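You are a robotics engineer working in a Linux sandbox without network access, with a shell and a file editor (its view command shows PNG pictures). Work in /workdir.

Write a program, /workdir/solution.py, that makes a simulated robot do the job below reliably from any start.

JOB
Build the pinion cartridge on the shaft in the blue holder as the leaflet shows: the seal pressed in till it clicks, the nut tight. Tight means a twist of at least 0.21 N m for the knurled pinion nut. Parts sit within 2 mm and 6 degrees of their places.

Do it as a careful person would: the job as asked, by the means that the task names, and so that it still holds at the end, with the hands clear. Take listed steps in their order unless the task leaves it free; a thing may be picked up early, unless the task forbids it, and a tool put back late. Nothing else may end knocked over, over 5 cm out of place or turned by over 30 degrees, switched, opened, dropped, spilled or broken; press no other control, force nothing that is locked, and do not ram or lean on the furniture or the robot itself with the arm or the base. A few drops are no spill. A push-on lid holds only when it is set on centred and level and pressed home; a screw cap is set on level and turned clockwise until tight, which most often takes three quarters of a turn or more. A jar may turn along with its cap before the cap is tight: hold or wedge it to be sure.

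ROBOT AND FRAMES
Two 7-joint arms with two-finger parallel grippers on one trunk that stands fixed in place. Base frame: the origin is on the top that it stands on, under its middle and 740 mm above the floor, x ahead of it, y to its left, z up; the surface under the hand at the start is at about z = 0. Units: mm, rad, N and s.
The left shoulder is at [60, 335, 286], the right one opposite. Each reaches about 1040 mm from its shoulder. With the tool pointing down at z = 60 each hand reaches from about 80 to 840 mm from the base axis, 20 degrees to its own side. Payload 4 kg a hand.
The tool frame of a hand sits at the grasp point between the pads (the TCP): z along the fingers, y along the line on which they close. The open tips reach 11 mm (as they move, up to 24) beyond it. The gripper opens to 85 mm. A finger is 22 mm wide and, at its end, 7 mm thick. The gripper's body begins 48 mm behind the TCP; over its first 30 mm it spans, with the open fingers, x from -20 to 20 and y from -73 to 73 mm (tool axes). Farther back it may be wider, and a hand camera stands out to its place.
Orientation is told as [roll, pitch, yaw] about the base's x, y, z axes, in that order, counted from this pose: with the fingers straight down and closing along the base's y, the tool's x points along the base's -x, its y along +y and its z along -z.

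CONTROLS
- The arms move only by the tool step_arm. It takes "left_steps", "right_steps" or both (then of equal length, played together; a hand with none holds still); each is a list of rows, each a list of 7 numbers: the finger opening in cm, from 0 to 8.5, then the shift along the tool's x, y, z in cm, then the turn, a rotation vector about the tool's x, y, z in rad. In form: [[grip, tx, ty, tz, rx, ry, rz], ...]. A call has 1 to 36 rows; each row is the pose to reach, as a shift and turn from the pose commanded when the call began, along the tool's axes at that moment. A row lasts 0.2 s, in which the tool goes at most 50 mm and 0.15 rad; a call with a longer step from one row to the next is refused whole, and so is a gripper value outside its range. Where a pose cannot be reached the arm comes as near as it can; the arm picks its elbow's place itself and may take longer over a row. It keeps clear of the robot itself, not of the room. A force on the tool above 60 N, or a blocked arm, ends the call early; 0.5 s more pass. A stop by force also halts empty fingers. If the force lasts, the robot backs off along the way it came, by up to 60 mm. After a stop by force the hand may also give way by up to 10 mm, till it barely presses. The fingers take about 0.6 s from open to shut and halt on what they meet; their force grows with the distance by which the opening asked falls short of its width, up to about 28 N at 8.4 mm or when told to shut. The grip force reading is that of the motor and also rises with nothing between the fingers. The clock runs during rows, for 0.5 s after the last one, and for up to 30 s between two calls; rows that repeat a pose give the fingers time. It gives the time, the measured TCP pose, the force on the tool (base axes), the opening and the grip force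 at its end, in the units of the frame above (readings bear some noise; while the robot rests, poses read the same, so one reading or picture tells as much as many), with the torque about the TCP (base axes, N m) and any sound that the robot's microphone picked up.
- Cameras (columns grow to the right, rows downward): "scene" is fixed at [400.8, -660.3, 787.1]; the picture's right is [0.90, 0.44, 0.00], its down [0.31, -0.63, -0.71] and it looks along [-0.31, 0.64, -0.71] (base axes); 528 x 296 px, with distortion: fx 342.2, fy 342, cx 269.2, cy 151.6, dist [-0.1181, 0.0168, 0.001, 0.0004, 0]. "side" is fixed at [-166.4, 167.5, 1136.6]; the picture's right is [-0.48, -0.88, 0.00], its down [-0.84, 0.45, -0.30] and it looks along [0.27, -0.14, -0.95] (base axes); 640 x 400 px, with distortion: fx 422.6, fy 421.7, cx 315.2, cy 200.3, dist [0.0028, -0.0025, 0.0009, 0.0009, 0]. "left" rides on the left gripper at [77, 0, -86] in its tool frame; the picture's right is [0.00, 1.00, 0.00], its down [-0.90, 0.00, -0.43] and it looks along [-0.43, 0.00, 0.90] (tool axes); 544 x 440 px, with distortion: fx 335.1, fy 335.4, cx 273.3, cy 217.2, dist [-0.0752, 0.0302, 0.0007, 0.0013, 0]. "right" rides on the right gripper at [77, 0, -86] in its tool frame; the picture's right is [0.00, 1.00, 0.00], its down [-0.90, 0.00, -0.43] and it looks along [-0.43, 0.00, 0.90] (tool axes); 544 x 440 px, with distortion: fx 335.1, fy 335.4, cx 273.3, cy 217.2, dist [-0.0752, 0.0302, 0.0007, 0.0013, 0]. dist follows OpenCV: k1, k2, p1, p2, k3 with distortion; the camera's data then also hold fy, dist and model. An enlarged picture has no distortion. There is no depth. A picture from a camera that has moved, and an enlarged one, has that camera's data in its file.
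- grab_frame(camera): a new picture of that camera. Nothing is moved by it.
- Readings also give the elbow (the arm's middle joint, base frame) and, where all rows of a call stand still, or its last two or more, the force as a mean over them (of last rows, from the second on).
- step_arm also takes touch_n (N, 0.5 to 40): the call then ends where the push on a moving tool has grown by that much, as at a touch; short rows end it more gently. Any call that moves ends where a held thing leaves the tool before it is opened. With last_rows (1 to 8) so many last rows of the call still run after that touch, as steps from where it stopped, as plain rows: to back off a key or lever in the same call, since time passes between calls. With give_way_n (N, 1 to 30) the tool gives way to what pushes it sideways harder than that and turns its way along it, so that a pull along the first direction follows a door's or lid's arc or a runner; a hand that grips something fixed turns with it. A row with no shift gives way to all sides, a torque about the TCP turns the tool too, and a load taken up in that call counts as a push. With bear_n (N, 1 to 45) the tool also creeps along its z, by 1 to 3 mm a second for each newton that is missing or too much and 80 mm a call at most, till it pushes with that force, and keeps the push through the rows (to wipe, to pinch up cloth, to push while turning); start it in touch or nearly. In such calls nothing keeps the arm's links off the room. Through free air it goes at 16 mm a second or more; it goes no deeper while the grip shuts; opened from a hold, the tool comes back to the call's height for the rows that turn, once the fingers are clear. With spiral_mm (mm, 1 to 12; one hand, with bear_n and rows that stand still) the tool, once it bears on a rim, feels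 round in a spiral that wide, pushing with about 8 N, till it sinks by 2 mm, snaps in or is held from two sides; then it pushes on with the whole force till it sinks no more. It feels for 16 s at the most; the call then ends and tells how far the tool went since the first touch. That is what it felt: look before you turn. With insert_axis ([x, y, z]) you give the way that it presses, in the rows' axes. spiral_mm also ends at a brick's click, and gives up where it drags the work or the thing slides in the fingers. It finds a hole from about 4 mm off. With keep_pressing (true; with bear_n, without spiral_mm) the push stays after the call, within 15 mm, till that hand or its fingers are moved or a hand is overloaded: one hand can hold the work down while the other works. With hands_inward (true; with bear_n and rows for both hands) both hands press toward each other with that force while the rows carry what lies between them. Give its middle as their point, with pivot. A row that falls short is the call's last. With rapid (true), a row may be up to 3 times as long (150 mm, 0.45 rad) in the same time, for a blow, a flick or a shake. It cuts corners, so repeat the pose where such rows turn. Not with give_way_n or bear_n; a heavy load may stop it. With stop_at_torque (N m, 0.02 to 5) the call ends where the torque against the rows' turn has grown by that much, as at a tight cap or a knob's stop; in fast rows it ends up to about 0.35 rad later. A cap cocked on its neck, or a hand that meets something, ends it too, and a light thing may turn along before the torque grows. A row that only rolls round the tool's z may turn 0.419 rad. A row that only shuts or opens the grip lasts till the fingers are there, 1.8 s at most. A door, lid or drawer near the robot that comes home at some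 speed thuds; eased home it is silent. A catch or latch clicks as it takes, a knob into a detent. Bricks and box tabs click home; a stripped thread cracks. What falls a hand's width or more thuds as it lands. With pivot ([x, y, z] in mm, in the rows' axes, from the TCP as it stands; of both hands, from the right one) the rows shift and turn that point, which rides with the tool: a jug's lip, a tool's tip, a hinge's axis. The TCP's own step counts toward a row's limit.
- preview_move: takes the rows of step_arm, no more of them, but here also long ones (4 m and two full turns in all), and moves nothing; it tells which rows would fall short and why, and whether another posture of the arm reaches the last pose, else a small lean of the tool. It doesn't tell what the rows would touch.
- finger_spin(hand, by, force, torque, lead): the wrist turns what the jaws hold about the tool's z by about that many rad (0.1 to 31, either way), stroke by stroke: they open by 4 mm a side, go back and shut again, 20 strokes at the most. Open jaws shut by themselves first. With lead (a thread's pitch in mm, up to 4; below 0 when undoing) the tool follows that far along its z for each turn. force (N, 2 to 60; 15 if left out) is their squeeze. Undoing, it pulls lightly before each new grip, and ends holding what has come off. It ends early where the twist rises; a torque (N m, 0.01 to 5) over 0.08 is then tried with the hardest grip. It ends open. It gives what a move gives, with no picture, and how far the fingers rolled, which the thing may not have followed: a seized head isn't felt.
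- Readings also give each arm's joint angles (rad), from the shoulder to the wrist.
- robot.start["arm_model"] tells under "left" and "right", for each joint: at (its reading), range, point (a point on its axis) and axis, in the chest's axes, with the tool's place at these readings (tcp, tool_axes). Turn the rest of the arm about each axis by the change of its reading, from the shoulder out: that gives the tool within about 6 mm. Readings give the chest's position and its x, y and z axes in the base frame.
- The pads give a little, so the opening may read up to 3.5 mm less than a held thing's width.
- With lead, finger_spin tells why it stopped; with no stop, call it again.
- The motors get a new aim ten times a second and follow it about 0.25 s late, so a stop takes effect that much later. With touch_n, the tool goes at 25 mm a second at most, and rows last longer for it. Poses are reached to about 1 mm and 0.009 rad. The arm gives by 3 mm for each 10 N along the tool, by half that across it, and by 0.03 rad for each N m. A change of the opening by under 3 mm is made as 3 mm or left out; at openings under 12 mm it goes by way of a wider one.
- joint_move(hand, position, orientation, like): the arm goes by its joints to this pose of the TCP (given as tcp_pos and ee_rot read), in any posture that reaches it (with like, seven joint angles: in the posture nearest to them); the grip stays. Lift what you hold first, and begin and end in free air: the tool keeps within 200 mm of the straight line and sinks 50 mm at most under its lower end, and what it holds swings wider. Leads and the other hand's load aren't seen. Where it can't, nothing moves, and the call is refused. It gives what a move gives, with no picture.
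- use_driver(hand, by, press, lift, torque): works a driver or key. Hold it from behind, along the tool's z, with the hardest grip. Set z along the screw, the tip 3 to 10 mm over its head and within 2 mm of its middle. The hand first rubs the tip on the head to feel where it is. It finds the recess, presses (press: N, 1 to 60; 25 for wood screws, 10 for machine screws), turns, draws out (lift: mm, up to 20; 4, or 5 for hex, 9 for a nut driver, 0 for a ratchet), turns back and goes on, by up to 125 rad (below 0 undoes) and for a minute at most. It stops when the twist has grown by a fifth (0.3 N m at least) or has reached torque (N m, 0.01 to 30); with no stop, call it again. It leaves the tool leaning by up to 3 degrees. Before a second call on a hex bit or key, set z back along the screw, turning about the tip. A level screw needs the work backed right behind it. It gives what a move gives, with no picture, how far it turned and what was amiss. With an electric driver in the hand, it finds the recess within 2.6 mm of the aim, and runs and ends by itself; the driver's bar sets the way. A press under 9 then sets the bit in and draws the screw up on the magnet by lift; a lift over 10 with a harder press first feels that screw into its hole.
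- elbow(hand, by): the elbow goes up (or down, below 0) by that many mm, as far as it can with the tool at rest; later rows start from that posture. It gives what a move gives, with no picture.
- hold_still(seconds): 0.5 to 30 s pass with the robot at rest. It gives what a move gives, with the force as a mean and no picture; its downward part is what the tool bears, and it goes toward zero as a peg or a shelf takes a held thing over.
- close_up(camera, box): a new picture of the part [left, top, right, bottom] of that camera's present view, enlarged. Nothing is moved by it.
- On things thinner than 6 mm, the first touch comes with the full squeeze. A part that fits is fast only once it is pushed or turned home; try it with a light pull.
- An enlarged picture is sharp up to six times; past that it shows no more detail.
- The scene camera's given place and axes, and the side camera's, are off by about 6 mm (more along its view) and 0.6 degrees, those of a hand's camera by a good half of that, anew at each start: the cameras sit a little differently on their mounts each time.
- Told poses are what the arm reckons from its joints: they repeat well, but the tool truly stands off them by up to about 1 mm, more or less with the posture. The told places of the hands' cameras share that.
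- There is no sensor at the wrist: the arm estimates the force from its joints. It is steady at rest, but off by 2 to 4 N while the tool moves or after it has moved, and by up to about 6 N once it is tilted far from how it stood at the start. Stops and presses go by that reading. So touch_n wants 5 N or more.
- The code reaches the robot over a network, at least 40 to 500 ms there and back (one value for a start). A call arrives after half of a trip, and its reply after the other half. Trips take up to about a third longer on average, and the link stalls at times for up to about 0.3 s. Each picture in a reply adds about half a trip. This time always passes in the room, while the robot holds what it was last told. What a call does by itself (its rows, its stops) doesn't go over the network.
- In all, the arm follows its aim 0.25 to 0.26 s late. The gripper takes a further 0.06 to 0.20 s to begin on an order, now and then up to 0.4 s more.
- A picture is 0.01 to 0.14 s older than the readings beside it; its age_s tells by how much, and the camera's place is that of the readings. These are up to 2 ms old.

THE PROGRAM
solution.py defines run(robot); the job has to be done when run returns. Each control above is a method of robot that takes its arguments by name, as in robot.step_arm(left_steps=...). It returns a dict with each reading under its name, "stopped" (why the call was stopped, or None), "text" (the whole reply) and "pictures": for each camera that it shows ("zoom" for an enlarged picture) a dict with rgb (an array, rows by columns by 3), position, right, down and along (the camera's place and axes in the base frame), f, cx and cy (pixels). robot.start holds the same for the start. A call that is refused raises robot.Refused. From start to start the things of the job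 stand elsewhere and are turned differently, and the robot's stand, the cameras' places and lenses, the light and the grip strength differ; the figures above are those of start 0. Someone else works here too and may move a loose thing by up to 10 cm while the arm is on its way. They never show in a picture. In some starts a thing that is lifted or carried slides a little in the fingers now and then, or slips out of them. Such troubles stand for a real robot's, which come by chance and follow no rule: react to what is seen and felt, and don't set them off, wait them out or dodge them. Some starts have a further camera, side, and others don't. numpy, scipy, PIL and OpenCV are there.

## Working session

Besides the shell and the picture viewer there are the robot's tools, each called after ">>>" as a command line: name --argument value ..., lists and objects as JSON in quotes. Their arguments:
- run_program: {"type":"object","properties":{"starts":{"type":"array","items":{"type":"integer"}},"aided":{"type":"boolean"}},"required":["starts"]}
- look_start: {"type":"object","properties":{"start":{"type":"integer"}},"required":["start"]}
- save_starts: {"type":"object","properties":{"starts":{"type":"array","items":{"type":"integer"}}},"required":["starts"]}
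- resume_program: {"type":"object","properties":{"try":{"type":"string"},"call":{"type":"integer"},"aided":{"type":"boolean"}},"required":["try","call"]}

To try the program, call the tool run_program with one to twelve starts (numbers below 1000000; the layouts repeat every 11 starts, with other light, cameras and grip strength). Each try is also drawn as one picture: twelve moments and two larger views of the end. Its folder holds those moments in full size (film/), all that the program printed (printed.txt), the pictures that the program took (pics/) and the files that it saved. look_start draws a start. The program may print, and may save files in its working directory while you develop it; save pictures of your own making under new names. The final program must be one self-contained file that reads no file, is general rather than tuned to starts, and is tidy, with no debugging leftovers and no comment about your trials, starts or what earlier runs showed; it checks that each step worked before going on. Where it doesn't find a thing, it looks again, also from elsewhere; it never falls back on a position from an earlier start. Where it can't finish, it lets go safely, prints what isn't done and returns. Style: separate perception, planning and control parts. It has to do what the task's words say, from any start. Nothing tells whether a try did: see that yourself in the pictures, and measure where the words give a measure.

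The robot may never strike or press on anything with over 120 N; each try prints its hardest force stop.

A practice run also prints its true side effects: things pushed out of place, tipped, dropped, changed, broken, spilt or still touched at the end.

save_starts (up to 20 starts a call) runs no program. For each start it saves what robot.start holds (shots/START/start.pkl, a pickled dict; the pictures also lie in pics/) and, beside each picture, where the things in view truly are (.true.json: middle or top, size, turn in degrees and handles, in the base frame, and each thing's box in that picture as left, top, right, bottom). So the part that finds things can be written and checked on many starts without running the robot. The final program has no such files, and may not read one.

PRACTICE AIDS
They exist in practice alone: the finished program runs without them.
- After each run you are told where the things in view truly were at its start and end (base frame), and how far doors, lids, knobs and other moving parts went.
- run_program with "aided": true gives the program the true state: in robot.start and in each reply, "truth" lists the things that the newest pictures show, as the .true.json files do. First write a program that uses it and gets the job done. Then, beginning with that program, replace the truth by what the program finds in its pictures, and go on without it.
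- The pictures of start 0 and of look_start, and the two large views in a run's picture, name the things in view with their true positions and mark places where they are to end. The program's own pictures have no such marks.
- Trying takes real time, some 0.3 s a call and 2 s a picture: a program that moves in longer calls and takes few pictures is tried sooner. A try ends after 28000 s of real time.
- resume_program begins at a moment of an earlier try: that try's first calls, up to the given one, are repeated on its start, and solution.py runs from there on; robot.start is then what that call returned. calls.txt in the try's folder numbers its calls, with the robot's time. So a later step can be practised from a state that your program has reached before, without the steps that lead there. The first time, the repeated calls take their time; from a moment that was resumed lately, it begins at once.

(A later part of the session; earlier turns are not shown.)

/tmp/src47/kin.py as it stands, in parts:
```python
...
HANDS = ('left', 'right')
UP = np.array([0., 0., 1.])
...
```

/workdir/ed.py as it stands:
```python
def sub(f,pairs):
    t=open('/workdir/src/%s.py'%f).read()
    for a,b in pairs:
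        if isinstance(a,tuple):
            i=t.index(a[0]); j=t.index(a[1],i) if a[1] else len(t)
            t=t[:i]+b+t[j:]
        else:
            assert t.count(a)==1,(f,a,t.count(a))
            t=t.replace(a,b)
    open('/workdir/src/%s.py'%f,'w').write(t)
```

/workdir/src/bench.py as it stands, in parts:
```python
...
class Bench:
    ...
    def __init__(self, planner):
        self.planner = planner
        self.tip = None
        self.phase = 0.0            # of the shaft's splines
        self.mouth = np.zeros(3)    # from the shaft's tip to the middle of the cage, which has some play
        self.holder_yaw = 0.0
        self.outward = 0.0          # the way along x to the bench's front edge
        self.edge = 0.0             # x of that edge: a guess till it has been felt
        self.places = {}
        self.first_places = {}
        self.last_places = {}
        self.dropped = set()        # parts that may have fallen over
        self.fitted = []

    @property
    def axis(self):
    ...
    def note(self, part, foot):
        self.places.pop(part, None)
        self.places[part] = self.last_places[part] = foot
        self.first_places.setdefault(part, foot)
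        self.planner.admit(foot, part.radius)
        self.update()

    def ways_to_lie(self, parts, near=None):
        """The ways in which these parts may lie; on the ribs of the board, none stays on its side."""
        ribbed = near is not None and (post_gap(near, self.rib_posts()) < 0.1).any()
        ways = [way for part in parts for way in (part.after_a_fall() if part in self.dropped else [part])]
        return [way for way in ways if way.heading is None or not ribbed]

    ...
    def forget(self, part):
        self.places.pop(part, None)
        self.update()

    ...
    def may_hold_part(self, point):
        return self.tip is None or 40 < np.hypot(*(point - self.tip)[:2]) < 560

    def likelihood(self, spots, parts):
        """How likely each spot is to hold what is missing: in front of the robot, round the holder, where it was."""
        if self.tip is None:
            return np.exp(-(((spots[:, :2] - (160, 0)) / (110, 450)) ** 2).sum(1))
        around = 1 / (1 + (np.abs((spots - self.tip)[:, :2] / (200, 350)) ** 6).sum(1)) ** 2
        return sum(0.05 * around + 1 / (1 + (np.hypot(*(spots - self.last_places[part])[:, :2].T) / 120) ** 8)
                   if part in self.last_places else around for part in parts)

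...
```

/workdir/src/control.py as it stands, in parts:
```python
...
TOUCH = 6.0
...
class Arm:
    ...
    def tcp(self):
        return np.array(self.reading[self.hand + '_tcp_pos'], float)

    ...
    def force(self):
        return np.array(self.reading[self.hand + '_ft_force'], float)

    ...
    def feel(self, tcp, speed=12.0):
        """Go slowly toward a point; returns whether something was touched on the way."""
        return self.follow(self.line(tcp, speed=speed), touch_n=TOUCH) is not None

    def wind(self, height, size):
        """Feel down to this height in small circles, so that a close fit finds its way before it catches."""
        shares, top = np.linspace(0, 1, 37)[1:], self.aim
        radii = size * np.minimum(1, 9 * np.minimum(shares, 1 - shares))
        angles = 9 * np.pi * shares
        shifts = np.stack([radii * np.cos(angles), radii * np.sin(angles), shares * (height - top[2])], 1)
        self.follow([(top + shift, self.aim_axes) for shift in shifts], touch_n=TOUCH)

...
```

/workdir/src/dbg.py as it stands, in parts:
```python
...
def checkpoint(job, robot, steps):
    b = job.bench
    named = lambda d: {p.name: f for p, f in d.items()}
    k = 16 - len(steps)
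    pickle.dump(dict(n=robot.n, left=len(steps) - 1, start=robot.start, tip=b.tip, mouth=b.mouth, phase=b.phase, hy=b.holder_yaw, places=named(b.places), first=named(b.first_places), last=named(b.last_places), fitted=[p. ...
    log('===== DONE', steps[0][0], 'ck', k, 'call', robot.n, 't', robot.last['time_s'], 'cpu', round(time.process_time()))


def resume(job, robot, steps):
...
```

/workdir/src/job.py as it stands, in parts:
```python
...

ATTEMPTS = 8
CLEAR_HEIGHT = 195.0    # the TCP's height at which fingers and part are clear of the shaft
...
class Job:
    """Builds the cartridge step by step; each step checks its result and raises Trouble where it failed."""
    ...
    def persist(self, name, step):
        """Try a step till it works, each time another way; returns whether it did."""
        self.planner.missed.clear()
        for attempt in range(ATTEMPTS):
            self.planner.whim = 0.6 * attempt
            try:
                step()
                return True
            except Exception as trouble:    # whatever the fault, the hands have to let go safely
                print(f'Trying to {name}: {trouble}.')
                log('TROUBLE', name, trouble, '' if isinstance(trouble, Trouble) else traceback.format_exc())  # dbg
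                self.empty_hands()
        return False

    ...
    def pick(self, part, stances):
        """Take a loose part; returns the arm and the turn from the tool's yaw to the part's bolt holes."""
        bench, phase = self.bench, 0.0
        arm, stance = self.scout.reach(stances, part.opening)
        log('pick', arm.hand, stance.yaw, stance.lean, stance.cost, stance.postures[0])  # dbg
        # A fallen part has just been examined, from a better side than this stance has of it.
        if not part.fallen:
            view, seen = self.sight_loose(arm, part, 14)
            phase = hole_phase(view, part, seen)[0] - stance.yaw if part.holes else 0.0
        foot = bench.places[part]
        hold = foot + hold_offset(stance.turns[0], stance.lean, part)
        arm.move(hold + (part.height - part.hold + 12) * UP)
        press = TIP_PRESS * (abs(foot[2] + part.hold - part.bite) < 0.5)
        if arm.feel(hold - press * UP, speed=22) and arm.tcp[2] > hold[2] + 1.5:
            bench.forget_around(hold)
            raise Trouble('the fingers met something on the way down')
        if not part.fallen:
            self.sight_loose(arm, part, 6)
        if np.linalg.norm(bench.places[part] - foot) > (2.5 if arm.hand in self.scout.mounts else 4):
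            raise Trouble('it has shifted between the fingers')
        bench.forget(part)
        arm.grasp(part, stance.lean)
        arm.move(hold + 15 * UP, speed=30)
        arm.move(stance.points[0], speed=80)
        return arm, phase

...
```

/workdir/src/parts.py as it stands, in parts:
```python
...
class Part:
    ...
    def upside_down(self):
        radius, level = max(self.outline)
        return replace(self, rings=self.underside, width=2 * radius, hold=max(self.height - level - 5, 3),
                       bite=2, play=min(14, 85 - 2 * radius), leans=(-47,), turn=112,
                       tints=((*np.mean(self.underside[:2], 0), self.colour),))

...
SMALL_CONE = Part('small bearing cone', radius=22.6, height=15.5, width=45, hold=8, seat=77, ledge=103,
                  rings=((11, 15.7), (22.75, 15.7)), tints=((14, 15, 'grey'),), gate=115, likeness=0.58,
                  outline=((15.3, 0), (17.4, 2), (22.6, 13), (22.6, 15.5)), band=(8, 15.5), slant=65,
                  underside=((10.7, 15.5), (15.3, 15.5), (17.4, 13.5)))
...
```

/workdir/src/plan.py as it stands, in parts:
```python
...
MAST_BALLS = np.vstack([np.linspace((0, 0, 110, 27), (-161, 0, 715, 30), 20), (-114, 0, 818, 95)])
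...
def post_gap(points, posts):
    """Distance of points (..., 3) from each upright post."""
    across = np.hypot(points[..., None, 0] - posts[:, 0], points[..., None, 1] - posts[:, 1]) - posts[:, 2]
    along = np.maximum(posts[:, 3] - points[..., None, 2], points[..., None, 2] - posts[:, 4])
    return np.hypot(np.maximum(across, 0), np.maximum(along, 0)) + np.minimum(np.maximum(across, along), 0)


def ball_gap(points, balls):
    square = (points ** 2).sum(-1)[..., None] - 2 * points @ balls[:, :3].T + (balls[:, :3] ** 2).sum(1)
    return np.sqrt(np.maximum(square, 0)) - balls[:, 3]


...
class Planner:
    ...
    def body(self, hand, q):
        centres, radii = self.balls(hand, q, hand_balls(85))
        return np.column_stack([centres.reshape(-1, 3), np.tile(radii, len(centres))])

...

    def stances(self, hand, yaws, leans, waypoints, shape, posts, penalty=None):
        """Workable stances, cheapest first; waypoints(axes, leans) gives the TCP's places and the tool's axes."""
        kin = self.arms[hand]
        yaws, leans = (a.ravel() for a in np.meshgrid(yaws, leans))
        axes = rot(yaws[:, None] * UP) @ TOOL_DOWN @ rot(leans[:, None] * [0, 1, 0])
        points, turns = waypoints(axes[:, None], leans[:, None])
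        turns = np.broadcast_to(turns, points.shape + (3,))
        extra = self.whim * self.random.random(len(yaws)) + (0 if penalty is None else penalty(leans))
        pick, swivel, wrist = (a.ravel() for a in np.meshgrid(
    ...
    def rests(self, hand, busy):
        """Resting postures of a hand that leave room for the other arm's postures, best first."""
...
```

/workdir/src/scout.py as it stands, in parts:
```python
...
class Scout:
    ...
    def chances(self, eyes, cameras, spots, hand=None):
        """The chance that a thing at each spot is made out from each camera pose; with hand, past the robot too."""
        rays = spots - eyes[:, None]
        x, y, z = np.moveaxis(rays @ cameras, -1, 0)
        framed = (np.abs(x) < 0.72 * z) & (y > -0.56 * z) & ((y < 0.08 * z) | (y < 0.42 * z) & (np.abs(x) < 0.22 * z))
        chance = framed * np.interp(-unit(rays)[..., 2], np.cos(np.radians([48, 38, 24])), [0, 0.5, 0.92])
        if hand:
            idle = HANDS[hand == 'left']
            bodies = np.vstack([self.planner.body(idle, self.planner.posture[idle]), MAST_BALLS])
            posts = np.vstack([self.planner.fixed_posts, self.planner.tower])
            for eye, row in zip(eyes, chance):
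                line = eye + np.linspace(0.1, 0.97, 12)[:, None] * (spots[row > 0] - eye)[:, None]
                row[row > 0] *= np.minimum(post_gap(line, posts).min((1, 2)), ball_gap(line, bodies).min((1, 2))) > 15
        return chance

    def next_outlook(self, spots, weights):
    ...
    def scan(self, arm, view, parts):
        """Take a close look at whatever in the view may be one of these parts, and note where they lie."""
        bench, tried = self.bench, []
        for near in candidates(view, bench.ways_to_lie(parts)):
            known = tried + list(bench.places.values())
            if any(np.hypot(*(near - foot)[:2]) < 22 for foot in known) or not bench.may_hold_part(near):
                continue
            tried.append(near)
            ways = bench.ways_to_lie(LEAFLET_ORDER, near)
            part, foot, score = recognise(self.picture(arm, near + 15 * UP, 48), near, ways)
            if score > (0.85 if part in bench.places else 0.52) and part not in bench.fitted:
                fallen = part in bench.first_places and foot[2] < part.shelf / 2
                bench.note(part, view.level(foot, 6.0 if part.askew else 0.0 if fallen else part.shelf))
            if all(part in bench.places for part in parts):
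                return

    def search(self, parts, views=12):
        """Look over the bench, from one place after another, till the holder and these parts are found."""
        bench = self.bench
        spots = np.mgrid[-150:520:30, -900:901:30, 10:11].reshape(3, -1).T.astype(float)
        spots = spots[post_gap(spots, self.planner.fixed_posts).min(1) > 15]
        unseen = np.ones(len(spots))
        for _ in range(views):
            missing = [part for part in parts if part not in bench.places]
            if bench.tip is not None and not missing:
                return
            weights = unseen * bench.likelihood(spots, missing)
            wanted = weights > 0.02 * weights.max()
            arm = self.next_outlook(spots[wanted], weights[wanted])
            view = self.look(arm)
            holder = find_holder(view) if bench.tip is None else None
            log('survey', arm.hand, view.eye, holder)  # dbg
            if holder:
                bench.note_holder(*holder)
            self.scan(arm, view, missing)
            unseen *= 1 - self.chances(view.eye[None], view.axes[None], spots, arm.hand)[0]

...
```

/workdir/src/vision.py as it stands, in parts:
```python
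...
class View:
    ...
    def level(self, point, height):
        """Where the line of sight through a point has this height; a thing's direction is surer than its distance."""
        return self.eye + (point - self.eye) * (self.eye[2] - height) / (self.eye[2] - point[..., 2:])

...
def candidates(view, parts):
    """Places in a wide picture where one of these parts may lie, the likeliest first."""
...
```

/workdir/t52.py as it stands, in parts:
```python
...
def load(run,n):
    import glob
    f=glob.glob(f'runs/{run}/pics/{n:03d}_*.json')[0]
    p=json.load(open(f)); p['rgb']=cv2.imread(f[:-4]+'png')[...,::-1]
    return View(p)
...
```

```bash
cd /workdir && cat > /tmp/e1.py <<'EOF'
from ed import sub
sub('scout',[
('''        if hand:
            idle = HANDS[hand == 'left']
            bodies = np.vstack([self.planner.body(idle, self.planner.posture[idle]), MAST_BALLS])
            posts = np.vstack([self.planner.fixed_posts, self.planner.tower])
            for eye, row in zip(eyes, chance):
                line = eye + np.linspace(0.1, 0.97, 12)[:, None] * (spots[row > 0] - eye)[:, None]
                row[row > 0] *= np.minimum(post_gap(line, posts).min((1, 2)), ball_gap(line, bodies).min((1, 2))) > 15
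        return chance
''','''        if hand:
            for eye, row in zip(eyes, chance):
                row[row > 0] *= self.planner.sight_gap(hand, eye, spots[row > 0]) > 15
        return chance
'''),
('''        """Take a close look at whatever in the view may be one of these parts, and note where they lie."""
        bench, tried = self.bench, []
        for near in candidates(view, bench.ways_to_lie(parts)):
            known = tried + list(bench.places.values())
            if any(np.hypot(*(near - foot)[:2]) < 22 for foot in known) or not bench.may_hold_part(near):
                continue
''','''        """Look closely at what may be one of these parts, and note the finds; returns those that are in doubt."""
        bench, tried, doubtful = self.bench, [], []
        for near in candidates(view, bench.ways_to_lie(parts)):
            known = any(np.hypot(*(near - foot)[:2]) < 22 for foot in tried + list(bench.places.values()))
            if known or not bench.may_hold_part(near) or self.planner.sight_gap(arm.hand, view.eye, near + 15 * UP) < 0:
                continue
'''),
('''                bench.note(part, view.level(foot, 6.0 if part.askew else 0.0 if fallen else part.shelf))
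            if all(part in bench.places for part in parts):
                return
''','''                foot = view.level(foot, 6.0 if part.askew else 0.0 if fallen else part.shelf)
                # The few edges of a part on its side are easily mistaken, so two pictures have to agree on it.
                if part.heading is None or bench.seen_before(part, foot):
                    bench.note(part, foot)
                else:
                    doubtful.append(foot)
                    log('doubtful', part.name, foot, score)  # dbg
            if all(part in bench.places for part in parts):
                break
        return doubtful
'''),
('''        unseen = np.ones(len(spots))
''','''        unseen, doubtful = np.ones(len(spots)), []
'''),
('''            weights = unseen * bench.likelihood(spots, missing)
''','''            weights = unseen * bench.likelihood(spots, missing)
            for foot in doubtful:
                weights += 10 * (np.linalg.norm(spots - foot, axis=1) < 35)
'''),
('''            self.scan(arm, view, missing)
''','''            doubtful = self.scan(arm, view, missing)
'''),
])
sub('plan',[
('''    def stances(self, hand, yaws,''','''    def sight_gap(self, hand, eye, spots):
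        """By how much the lines of sight from this hand's camera to the spots clear the robot and the shaft."""
        idle = HANDS[hand == 'left']
        lines = eye + np.linspace(0.1, 0.97, 12)[:, None] * (spots - eye)[..., None, :]
        posts = post_gap(lines, np.vstack([self.fixed_posts, self.tower]))
        balls = ball_gap(lines, np.vstack([self.body(idle, self.posture[idle]), MAST_BALLS]))
        return np.concatenate([posts, balls], -1).min((-2, -1))

    def stances(self, hand, yaws,'''),
])
sub('bench',[
('''        self.fitted = []

''','''        self.glimpses = []          # doubtful finds, as pairs of a part and its foot
        self.fitted = []

'''),
('''    def ways_to_lie(self''','''    def seen_before(self, part, foot):
        """Keep a doubtful find; returns whether an earlier picture showed the part there too."""
        self.glimpses.append((part, foot))
        return any(part == other and np.linalg.norm(foot - place) < 8 for other, place in self.glimpses[:-1])

    def ways_to_lie(self'''),
])
sub('parts',[
('''        return replace(self, rings=self.underside, width=2 * radius, hold=max(self.height - level - 5, 3),
                       bite=2, play=min(14, 85 - 2 * radius), leans=(-47,), turn=112,
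''','''        only_a_rib = all(self.height - z < 3 for r, z in self.outline if r == radius)
        hold = 0.2 if only_a_rib else max(self.height - level - 5, 3)
        return replace(self, rings=self.underside, width=2 * radius, hold=hold, bite=min(hold, 2),
                       play=min(14, 85 - 2 * radius), leans=(-47,), turn=112,
'''),
])
sub('job',[
('''        if arm.feel(hold - press * UP, speed=22) and arm.tcp[2] > hold[2] + 1.5:
''','''        if not arm.descend(hold - press * UP, hold[2] + 1.5):
'''),
('ATTEMPTS = 8','ATTEMPTS = 12'),
('self.planner.whim = 0.6 * attempt','self.planner.whim = 0.6 * min(attempt, 7)'),
])
sub('control',[
('''    def wind(self''','''    def descend(self, tcp, height):
        """Feel down toward a point; returns whether the tool got below this height without meeting anything."""
        free = self.force[2]
        # The force reading may jump as the arm moves; at a real touch, the push is still there when the arm rests.
        for speed in (22, 12, 8, 8):
            if not self.feel(tcp, speed) or self.tcp[2] < height:
                return True
            log('touched', self.tcp[2] - height, self.force[2] - free)  # dbg
            if self.force[2] - free > TOUCH:
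                break
        return False

    def wind(self'''),
])
EOF
python3 /tmp/e1.py && python3 build.py && python3 lint.py; grep -B4 -A1 "fingers met something" runs/05*/log.txt runs/04*/log.txt | grep -E "step_arm|TROUBLE" | cut -c1-260 | head -40
```

```text
unused top run
unused function run
2046 lines
runs/057_start158/log.txt-   91 step_arm left  t 131.5 [140.1, -231.0, 50.8] [0.003, 0.522, 2.276] F [1.4, 0.1, -1.3] w 58.1 0.1 
runs/057_start158/log.txt-   92 step_arm left {'touch_n': 6.0} t 132.9 [139.1, -232.3, 45.3] [0.002, 0.522, 2.274] F [0.8, 0.0, -0.9] w 58.1 0.1 stopped in row 4 (left hand): the force on the tool changed by as much as was asked; the commanded pose now lies on
runs/057_start158/log.txt:TROUBLE fit the large bearing cone the fingers met something on the way down 
runs/057_start158/log.txt-   93 step_arm left  t 134.8 [140.0, -231.0, 195.8] [0.004, 0.522, 2.267] F [0.7, 0.3, -3.4] w 58.1 0.0 
runs/057_start158/log.txt-   103 step_arm left  t 149.3 [138.8, -230.0, 51.1] [-0.004, 0.595, 2.271] F [2.3, 1.3, -2.4] w 58.1 0.0 
runs/057_start158/log.txt-   104 step_arm left {'touch_n': 6.0} t 150.5 [138.1, -230.6, 46.9] [-0.005, 0.595, 2.271] F [0.4, -0.2, -1.9] w 58.1 0.1 stopped in row 3 (left hand): the force on the tool changed by as much as was asked; the commanded pose now lies
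runs/057_start158/log.txt:TROUBLE fit the large bearing cone the fingers met something on the way down 
runs/057_start158/log.txt-   105 step_arm left  t 152.5 [138.9, -229.6, 195.7] [-0.004, 0.595, 2.272] F [1.5, 1.8, -1.9] w 58.1 0.1 
runs/043_start139/log.txt-   445 step_arm left  t 987.2 [65.5, -162.7, 113.0] [-0.003, 0.613, -2.621] F [0.9, -0.8, -0.1] w 73.3 0.1 
runs/043_start139/log.txt-   446 step_arm left {'touch_n': 6.0} t 991.1 [67.0, -162.3, 56.0] [-0.003, 0.613, -2.62] F [1.1, 1.3, 2.4] w 71.5 7.9 stopped in row 16 (left hand): the force on the tool changed by as much as was asked; the commanded pose now lies o
runs/043_start139/log.txt:TROUBLE bearing cage the fingers met something on the way down
runs/043_start139/log.txt-   447 step_arm left  t 992.4 [65.3, -162.6, 102.4] [0.002, 0.608, -2.618] F [1.1, -1.4, -0.9] w 69.2 0.1 stopped in row 3 (left hand): the held thing left the tool; the commanded pose is now the measured one
```

>>> save_starts --starts '[3005]'

```text
shots/3005: start.pkl, pics/000_scene.true.json, pics/000_right.true.json, pics/000_left.true.json, pics/000_side.true.json
```

```bash
cd /workdir && python3 - <<'EOF'
from ed import sub
sub('control',[("if self.force[2] - free > TOUCH:","if self.force[2] - free > TOUCH / 2:")])
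import pickle,os,numpy as np
ck=pickle.load(open('runs/057_start156/ck_7.pk','rb'))
print(ck['fitted'],ck['left'],ck['tip'],{k:v.round(0) for k,v in ck['places'].items()})
ck['start']=pickle.load(open('shots/3005/start.pkl','rb')); ck['mounts']={}; ck['n']=382
os.makedirs('cks',exist_ok=True); pickle.dump(ck,open('cks/3005.pk','wb'))
EOF
cat > src/exp24.py <<'EOF'
def run(robot):
    robot = spy(robot)
    job = Job(robot)
    steps = resume(job, robot, list(job.steps()))
    job.bench.forget(SMALL_CONE)
    job.bench.dropped.add(SMALL_CONE)
    job.bench.last_places[SMALL_CONE] = np.array([170., 130, 100])
    for _ in range(1):
        if job.persist(*steps[0]):
            checkpoint(job, robot, steps)
        del steps[0]
EOF
python3 build.py dbg /workdir/cks/3005.pk exp24; grep -n "" runs/062_start3005/calls.txt | sed -n 376,386p
```

```text
['brass shim', 'large bearing cone', 'large bearing cup', 'spacer sleeve', 'bearing cage', 'small bearing cup'] 8 [120.22053854 -19.89376946 132.        ] {'washer': array([ 242., -171.,   15.]), 'nut': array([315., 124.,   0.]), 'oil seal': array([222., 145.,   0.]), 'oil slinger': array([ 234., -228.,   15.]), 'small bearing cone': array([163., 236.,   0.]), 'drive flange': array([-20., 131.,   0.])}
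376:376 700.4 s step_arm
377:377 702.6 s step_arm
378:378 704.4 s joint_move
379:379 706.0 s step_arm
380:380 707.4 s step_arm
381:381 709.3 s step_arm
382:382 710.9 s joint_move
383:383 712.3 s hold_still
384:384 712.6 s grab_frame
385:385 717.1 s close_up
386:386 718.6 s close_up
```

>>> resume_program --try "062_start3005" --call 381 --aided true

```text
start 3005: the program ran to its end; ended at 897 s after 87 calls; force stops 0; side effects: none; picture: runs/064_start3005/film.png
truly, at the start (base frame, mm): brass depth shim middle [223.0, -292.0, 16.0], turned 81.0 degrees; large bearing cone middle [250.0, -22.0, 8.0], turned 69.0 degrees; large bearing cup middle [138.0, -144.0, 7.0], turned 74.0 degrees; black spacer sleeve middle [52.0, -219.0, 11.0], turned 116.0 degrees; red bearing cage middle [-5.0, -131.0, 30.0], turned 99.0 degrees; small bearing cup middle [113.0, 74.0, 6.0], turned 93.0 degrees; small bearing cone middle [163.0, 234.0, 8.0], turned 112.0 degrees; black oil slinger middle [233.0, -230.0, 16.0], turned 81.0 degrees; splined drive flange middle [-16.0, 129.0, 13.0], turned 100.0 degrees; pinion washer middle [241.0, -173.0, 17.0], turned 81.0 degrees; green oil seal middle [222.0, 143.0, 6.0], turned 98.0 degrees; knurled pinion nut middle [315.0, 121.0, 8.0], turned 66.0 degrees
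truly, at the end (base frame, mm): brass depth shim middle [119.0, -20.0, 39.0], turned 61.0 degrees; large bearing cone middle [119.0, -20.0, 47.0], turned 52.0 degrees; large bearing cup middle [119.0, -20.0, 49.0], turned 56.0 degrees; black spacer sleeve middle [119.0, -20.0, 66.0], turned 98.0 degrees; red bearing cage middle [119.0, -19.0, 74.0], turned 93.0 degrees; small bearing cup middle [119.0, -19.0, 84.0], turned 51.0 degrees; small bearing cone middle [119.0, -20.0, 85.0], turned 144.0 degrees; black oil slinger middle [233.0, -230.0, 16.0], turned 81.0 degrees; splined drive flange middle [-16.0, 129.0, 13.0], turned 100.0 degrees; pinion washer middle [241.0, -173.0, 17.0], turned 81.0 degrees; green oil seal middle [222.0, 143.0, 6.0], turned 98.0 degrees; knurled pinion nut middle [315.0, 121.0, 8.0], turned 66.0 degrees; pinion shaft middle [119.0, -20.0, 70.0], turned 91.0 degrees; shim board middle [233.0, -230.0, 8.0], turned 81.0 degrees; pinion leaflet middle [-196.0, 39.0, 133.0], turned 83.0 degrees
```

```bash
cd /workdir; grep -vE "^   [0-9]+ (step_arm|joint_move|hold_still|close_up|grab_frame)|^calib " runs/064_start3005/log.txt | cut -c1-200; cat runs/064_start3005/printed.txt; ls runs | tail -3
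```

```text
    truth 385 [[121.0, 297.0, 8.0], -49.0, 180, [0.0, 15.0]]
survey right [136.73, 148.48, 403.25] None
    truth 386 [[121.0, 297.0, 8.0], -49.0, 180, [0.0, 15.0]]
recognise [-121.77, 190.88, 0.0] small bearing cone 75 False 0.671 [0.7099999785423279] 0.0 [0.0, 0.0]
recognise [-121.77, 190.88, 0.0] nut 0.0 False 0.49 [0.6, 0.53] -9.612 [0.0, 0.0]
doubtful small bearing cone [-121.01, 203.83, 0.0] 0.671
    truth 387 [[121.0, 297.0, 8.0], -49.0, 180, [0.0, 15.0]]
recognise [120.23, 298.59, 0.0] small bearing cone 112 False 0.717 [0.58, 0.72, 0.74] -5.406 [0.0, -0.0]
recognise [120.23, 298.59, 0.0] small bearing cone 112 True 0.691 [0.84, 0.59, 0.72] -3.374 [0.04, 0.18]
recognise [120.23, 298.59, 0.0] small bearing cone 75 False 0.635 [0.6700000166893005] 0.0 [0.0, 0.0]
recognise [120.23, 298.59, 0.0] oil slinger 0.0 False 0.517 [0.53, 0.52] 16.273 [-0.0, -0.0]
    truth 391 [[121.0, 297.0, 8.0], -49.0, 180, [0.0, 15.0]]
    truth 394 [[121.0, 297.0, 8.0], -49.0, 180, [0.0, 15.0]]
    truth 398 [[121.0, 297.0, 8.0], -49.0, 180, [0.0, 15.0]]
    truth 401 [[121.0, 297.0, 8.0], -49.0, 180, [0.0, 15.0]]
    truth 404 [[121.0, 297.0, 8.0], -49.0, 180, [0.0, 15.0]]
    truth 407 [[121.0, 297.0, 8.0], -49.0, 180, [0.0, 15.0]]
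calibrated right 6 [5.141, -3.269, -5.424, 0.001, -0.003, -0.005] [119.06, -19.25, 131.98] 6
    truth 411 [[121.0, 297.0, 8.0], -49.0, 180, [0.0, 15.0]]
recognise [119.91, 298.45, 0.0] small bearing cone 112 False 0.845 [0.44, 0.99, 0.89] -1.152 [0.0, 0.0]
recognise [119.91, 298.45, 0.0] small bearing cone 0.0 True 0.566 [0.99, 0.31] -0.379 [-0.09, 0.17]
recognise [119.91, 298.45, 0.0] small bearing cone 112 True 0.775 [0.82, 0.74, 0.79] 1.156 [-0.14, -0.05]
recognise [119.91, 298.45, 0.0] small bearing cone 75 False 0.606 [0.6499999761581421] 0.0 [0.0, 0.0]
examined 112 None [120.99, 297.68, -1.15] 0.845
pick right 2.618 -0.82 1.084 [1.09, 0.99, 0.0, 1.36, -1.01, 1.04, -0.96]
settle -2.793 1.117 2.505 [169.06, 230.75, 0.0]
    truth 430 [[177.0, 235.0, 8.0], -137.0, 0, [0.0, 15.0]]
survey left [257.44, 206.45, 389.6] None
    truth 431 [[177.0, 235.0, 8.0], -137.0, 0, [0.0, 15.0]]
recognise [179.11, 237.18, 0.0] small bearing cone 0.0 False 0.971 [0.99, 0.98] -1.617 [-0.0, -0.0]
recognise [179.11, 237.18, 0.0] small bearing cone 0.0 True 0.576 [0.99, 0.98] -1.029 [-0.02, -0.01]
recognise [179.11, 237.18, 0.0] small bearing cone 75 False 0.54 [0.5799999833106995] 0.0 [0.0, 0.0]
    truth 437 [[177.0, 235.0, 8.0], -137.0, 0, [0.0, 15.0]]
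recognise [178.98, 237.34, -0.0] small bearing cone 0.0 False 0.976 [0.99, 0.98] -1.252 [-0.0, 0.0]
recognise [178.98, 237.34, -0.0] small bearing cone 0.0 True 0.576 [0.99, 0.98] -1.324 [0.0, 0.01]
recognise [178.98, 237.34, -0.0] small bearing cone 75 False 0.542 [0.5799999833106995] 0.0 [0.0, 0.0]
examined 0.0 None [177.19, 235.42, -1.25] 0.976
pick right -2.618 0.524 0.316 [1.61, 0.75, -0.0, 1.7, 0.87, 0.62, -1.8]
    truth 441 [[177.0, 235.0, 8.0], -137.0, 0, [0.0, 15.0]]
loose [177.18, 235.63, -1.27] 0.988 [0.99, 0.98]
    truth 445 [[177.0, 235.0, 8.0], -137.0, 0, [0.0, 15.0]]
loose [177.25, 235.63, -0.91] 0.969 [0.98, 0.96]
mount 2.356 0.062 [1.69, 0.45, 0.0, 1.81, 0.32, 1.32, -2.63]
    truth 453 [[119.0, -19.0, 149.0], 148.0, 0, [141.0, 156.0]]
held [-0.22, 0.24, -0.83] [0.06, 0.2] 0.866 tip [119.02, -20.2, 131.99] 0.75
miss [-0.37, -0.92, -0.0] 0.0
    truth 456 [[119.0, -20.0, 146.0], 148.0, 0, [139.0, 154.0]]
held [-0.27, 0.28, -0.75] [0.11, 0.25] 0.899 tip [118.87, -20.15, 132.0] 0.788
miss [0.29, -0.38, -0.0] 0.0
    truth 459 [[119.0, -20.0, 147.0], 148.0, 0, [139.0, 154.0]]
held [-0.22, 0.04, -1.23] [0.11, 0.25] 0.882 tip [118.86, -20.26, 132.0] 0.778
miss [0.07, -0.08, -0.0] 0.0
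wound 112.239 [1.0, -0.9, 0.0]
down 98.139 wanted 98.0 [1.8, -1.1, 1.5]
    truth 464 [[119.0, -20.0, 107.0], 148.0, 0, [99.0, 114.0]]
held [-0.18, 0.07, -1.04] [0.26, 0.12] 0.942 tip [120.33, -20.83, 131.98] 0.667
    truth 468 [[119.0, -20.0, 85.0], 144.0, 0, [77.0, 93.0]]
inspect small bearing cone tip [119.12, -19.89, 132.0] 31.25 0.43 [0.43, 0.34, -0.0]
on shaft 0.749 [-0.05, 0.23, 0.38]
===== DONE fit the small bearing cone ck 8 call 469 t 897.3 cpu 43
062_start3011
062_start3012
064_start3005
```

```bash
cd /workdir && cp -r src old/src_064 && python3 build.py dbg
```

```text
(no output)
```

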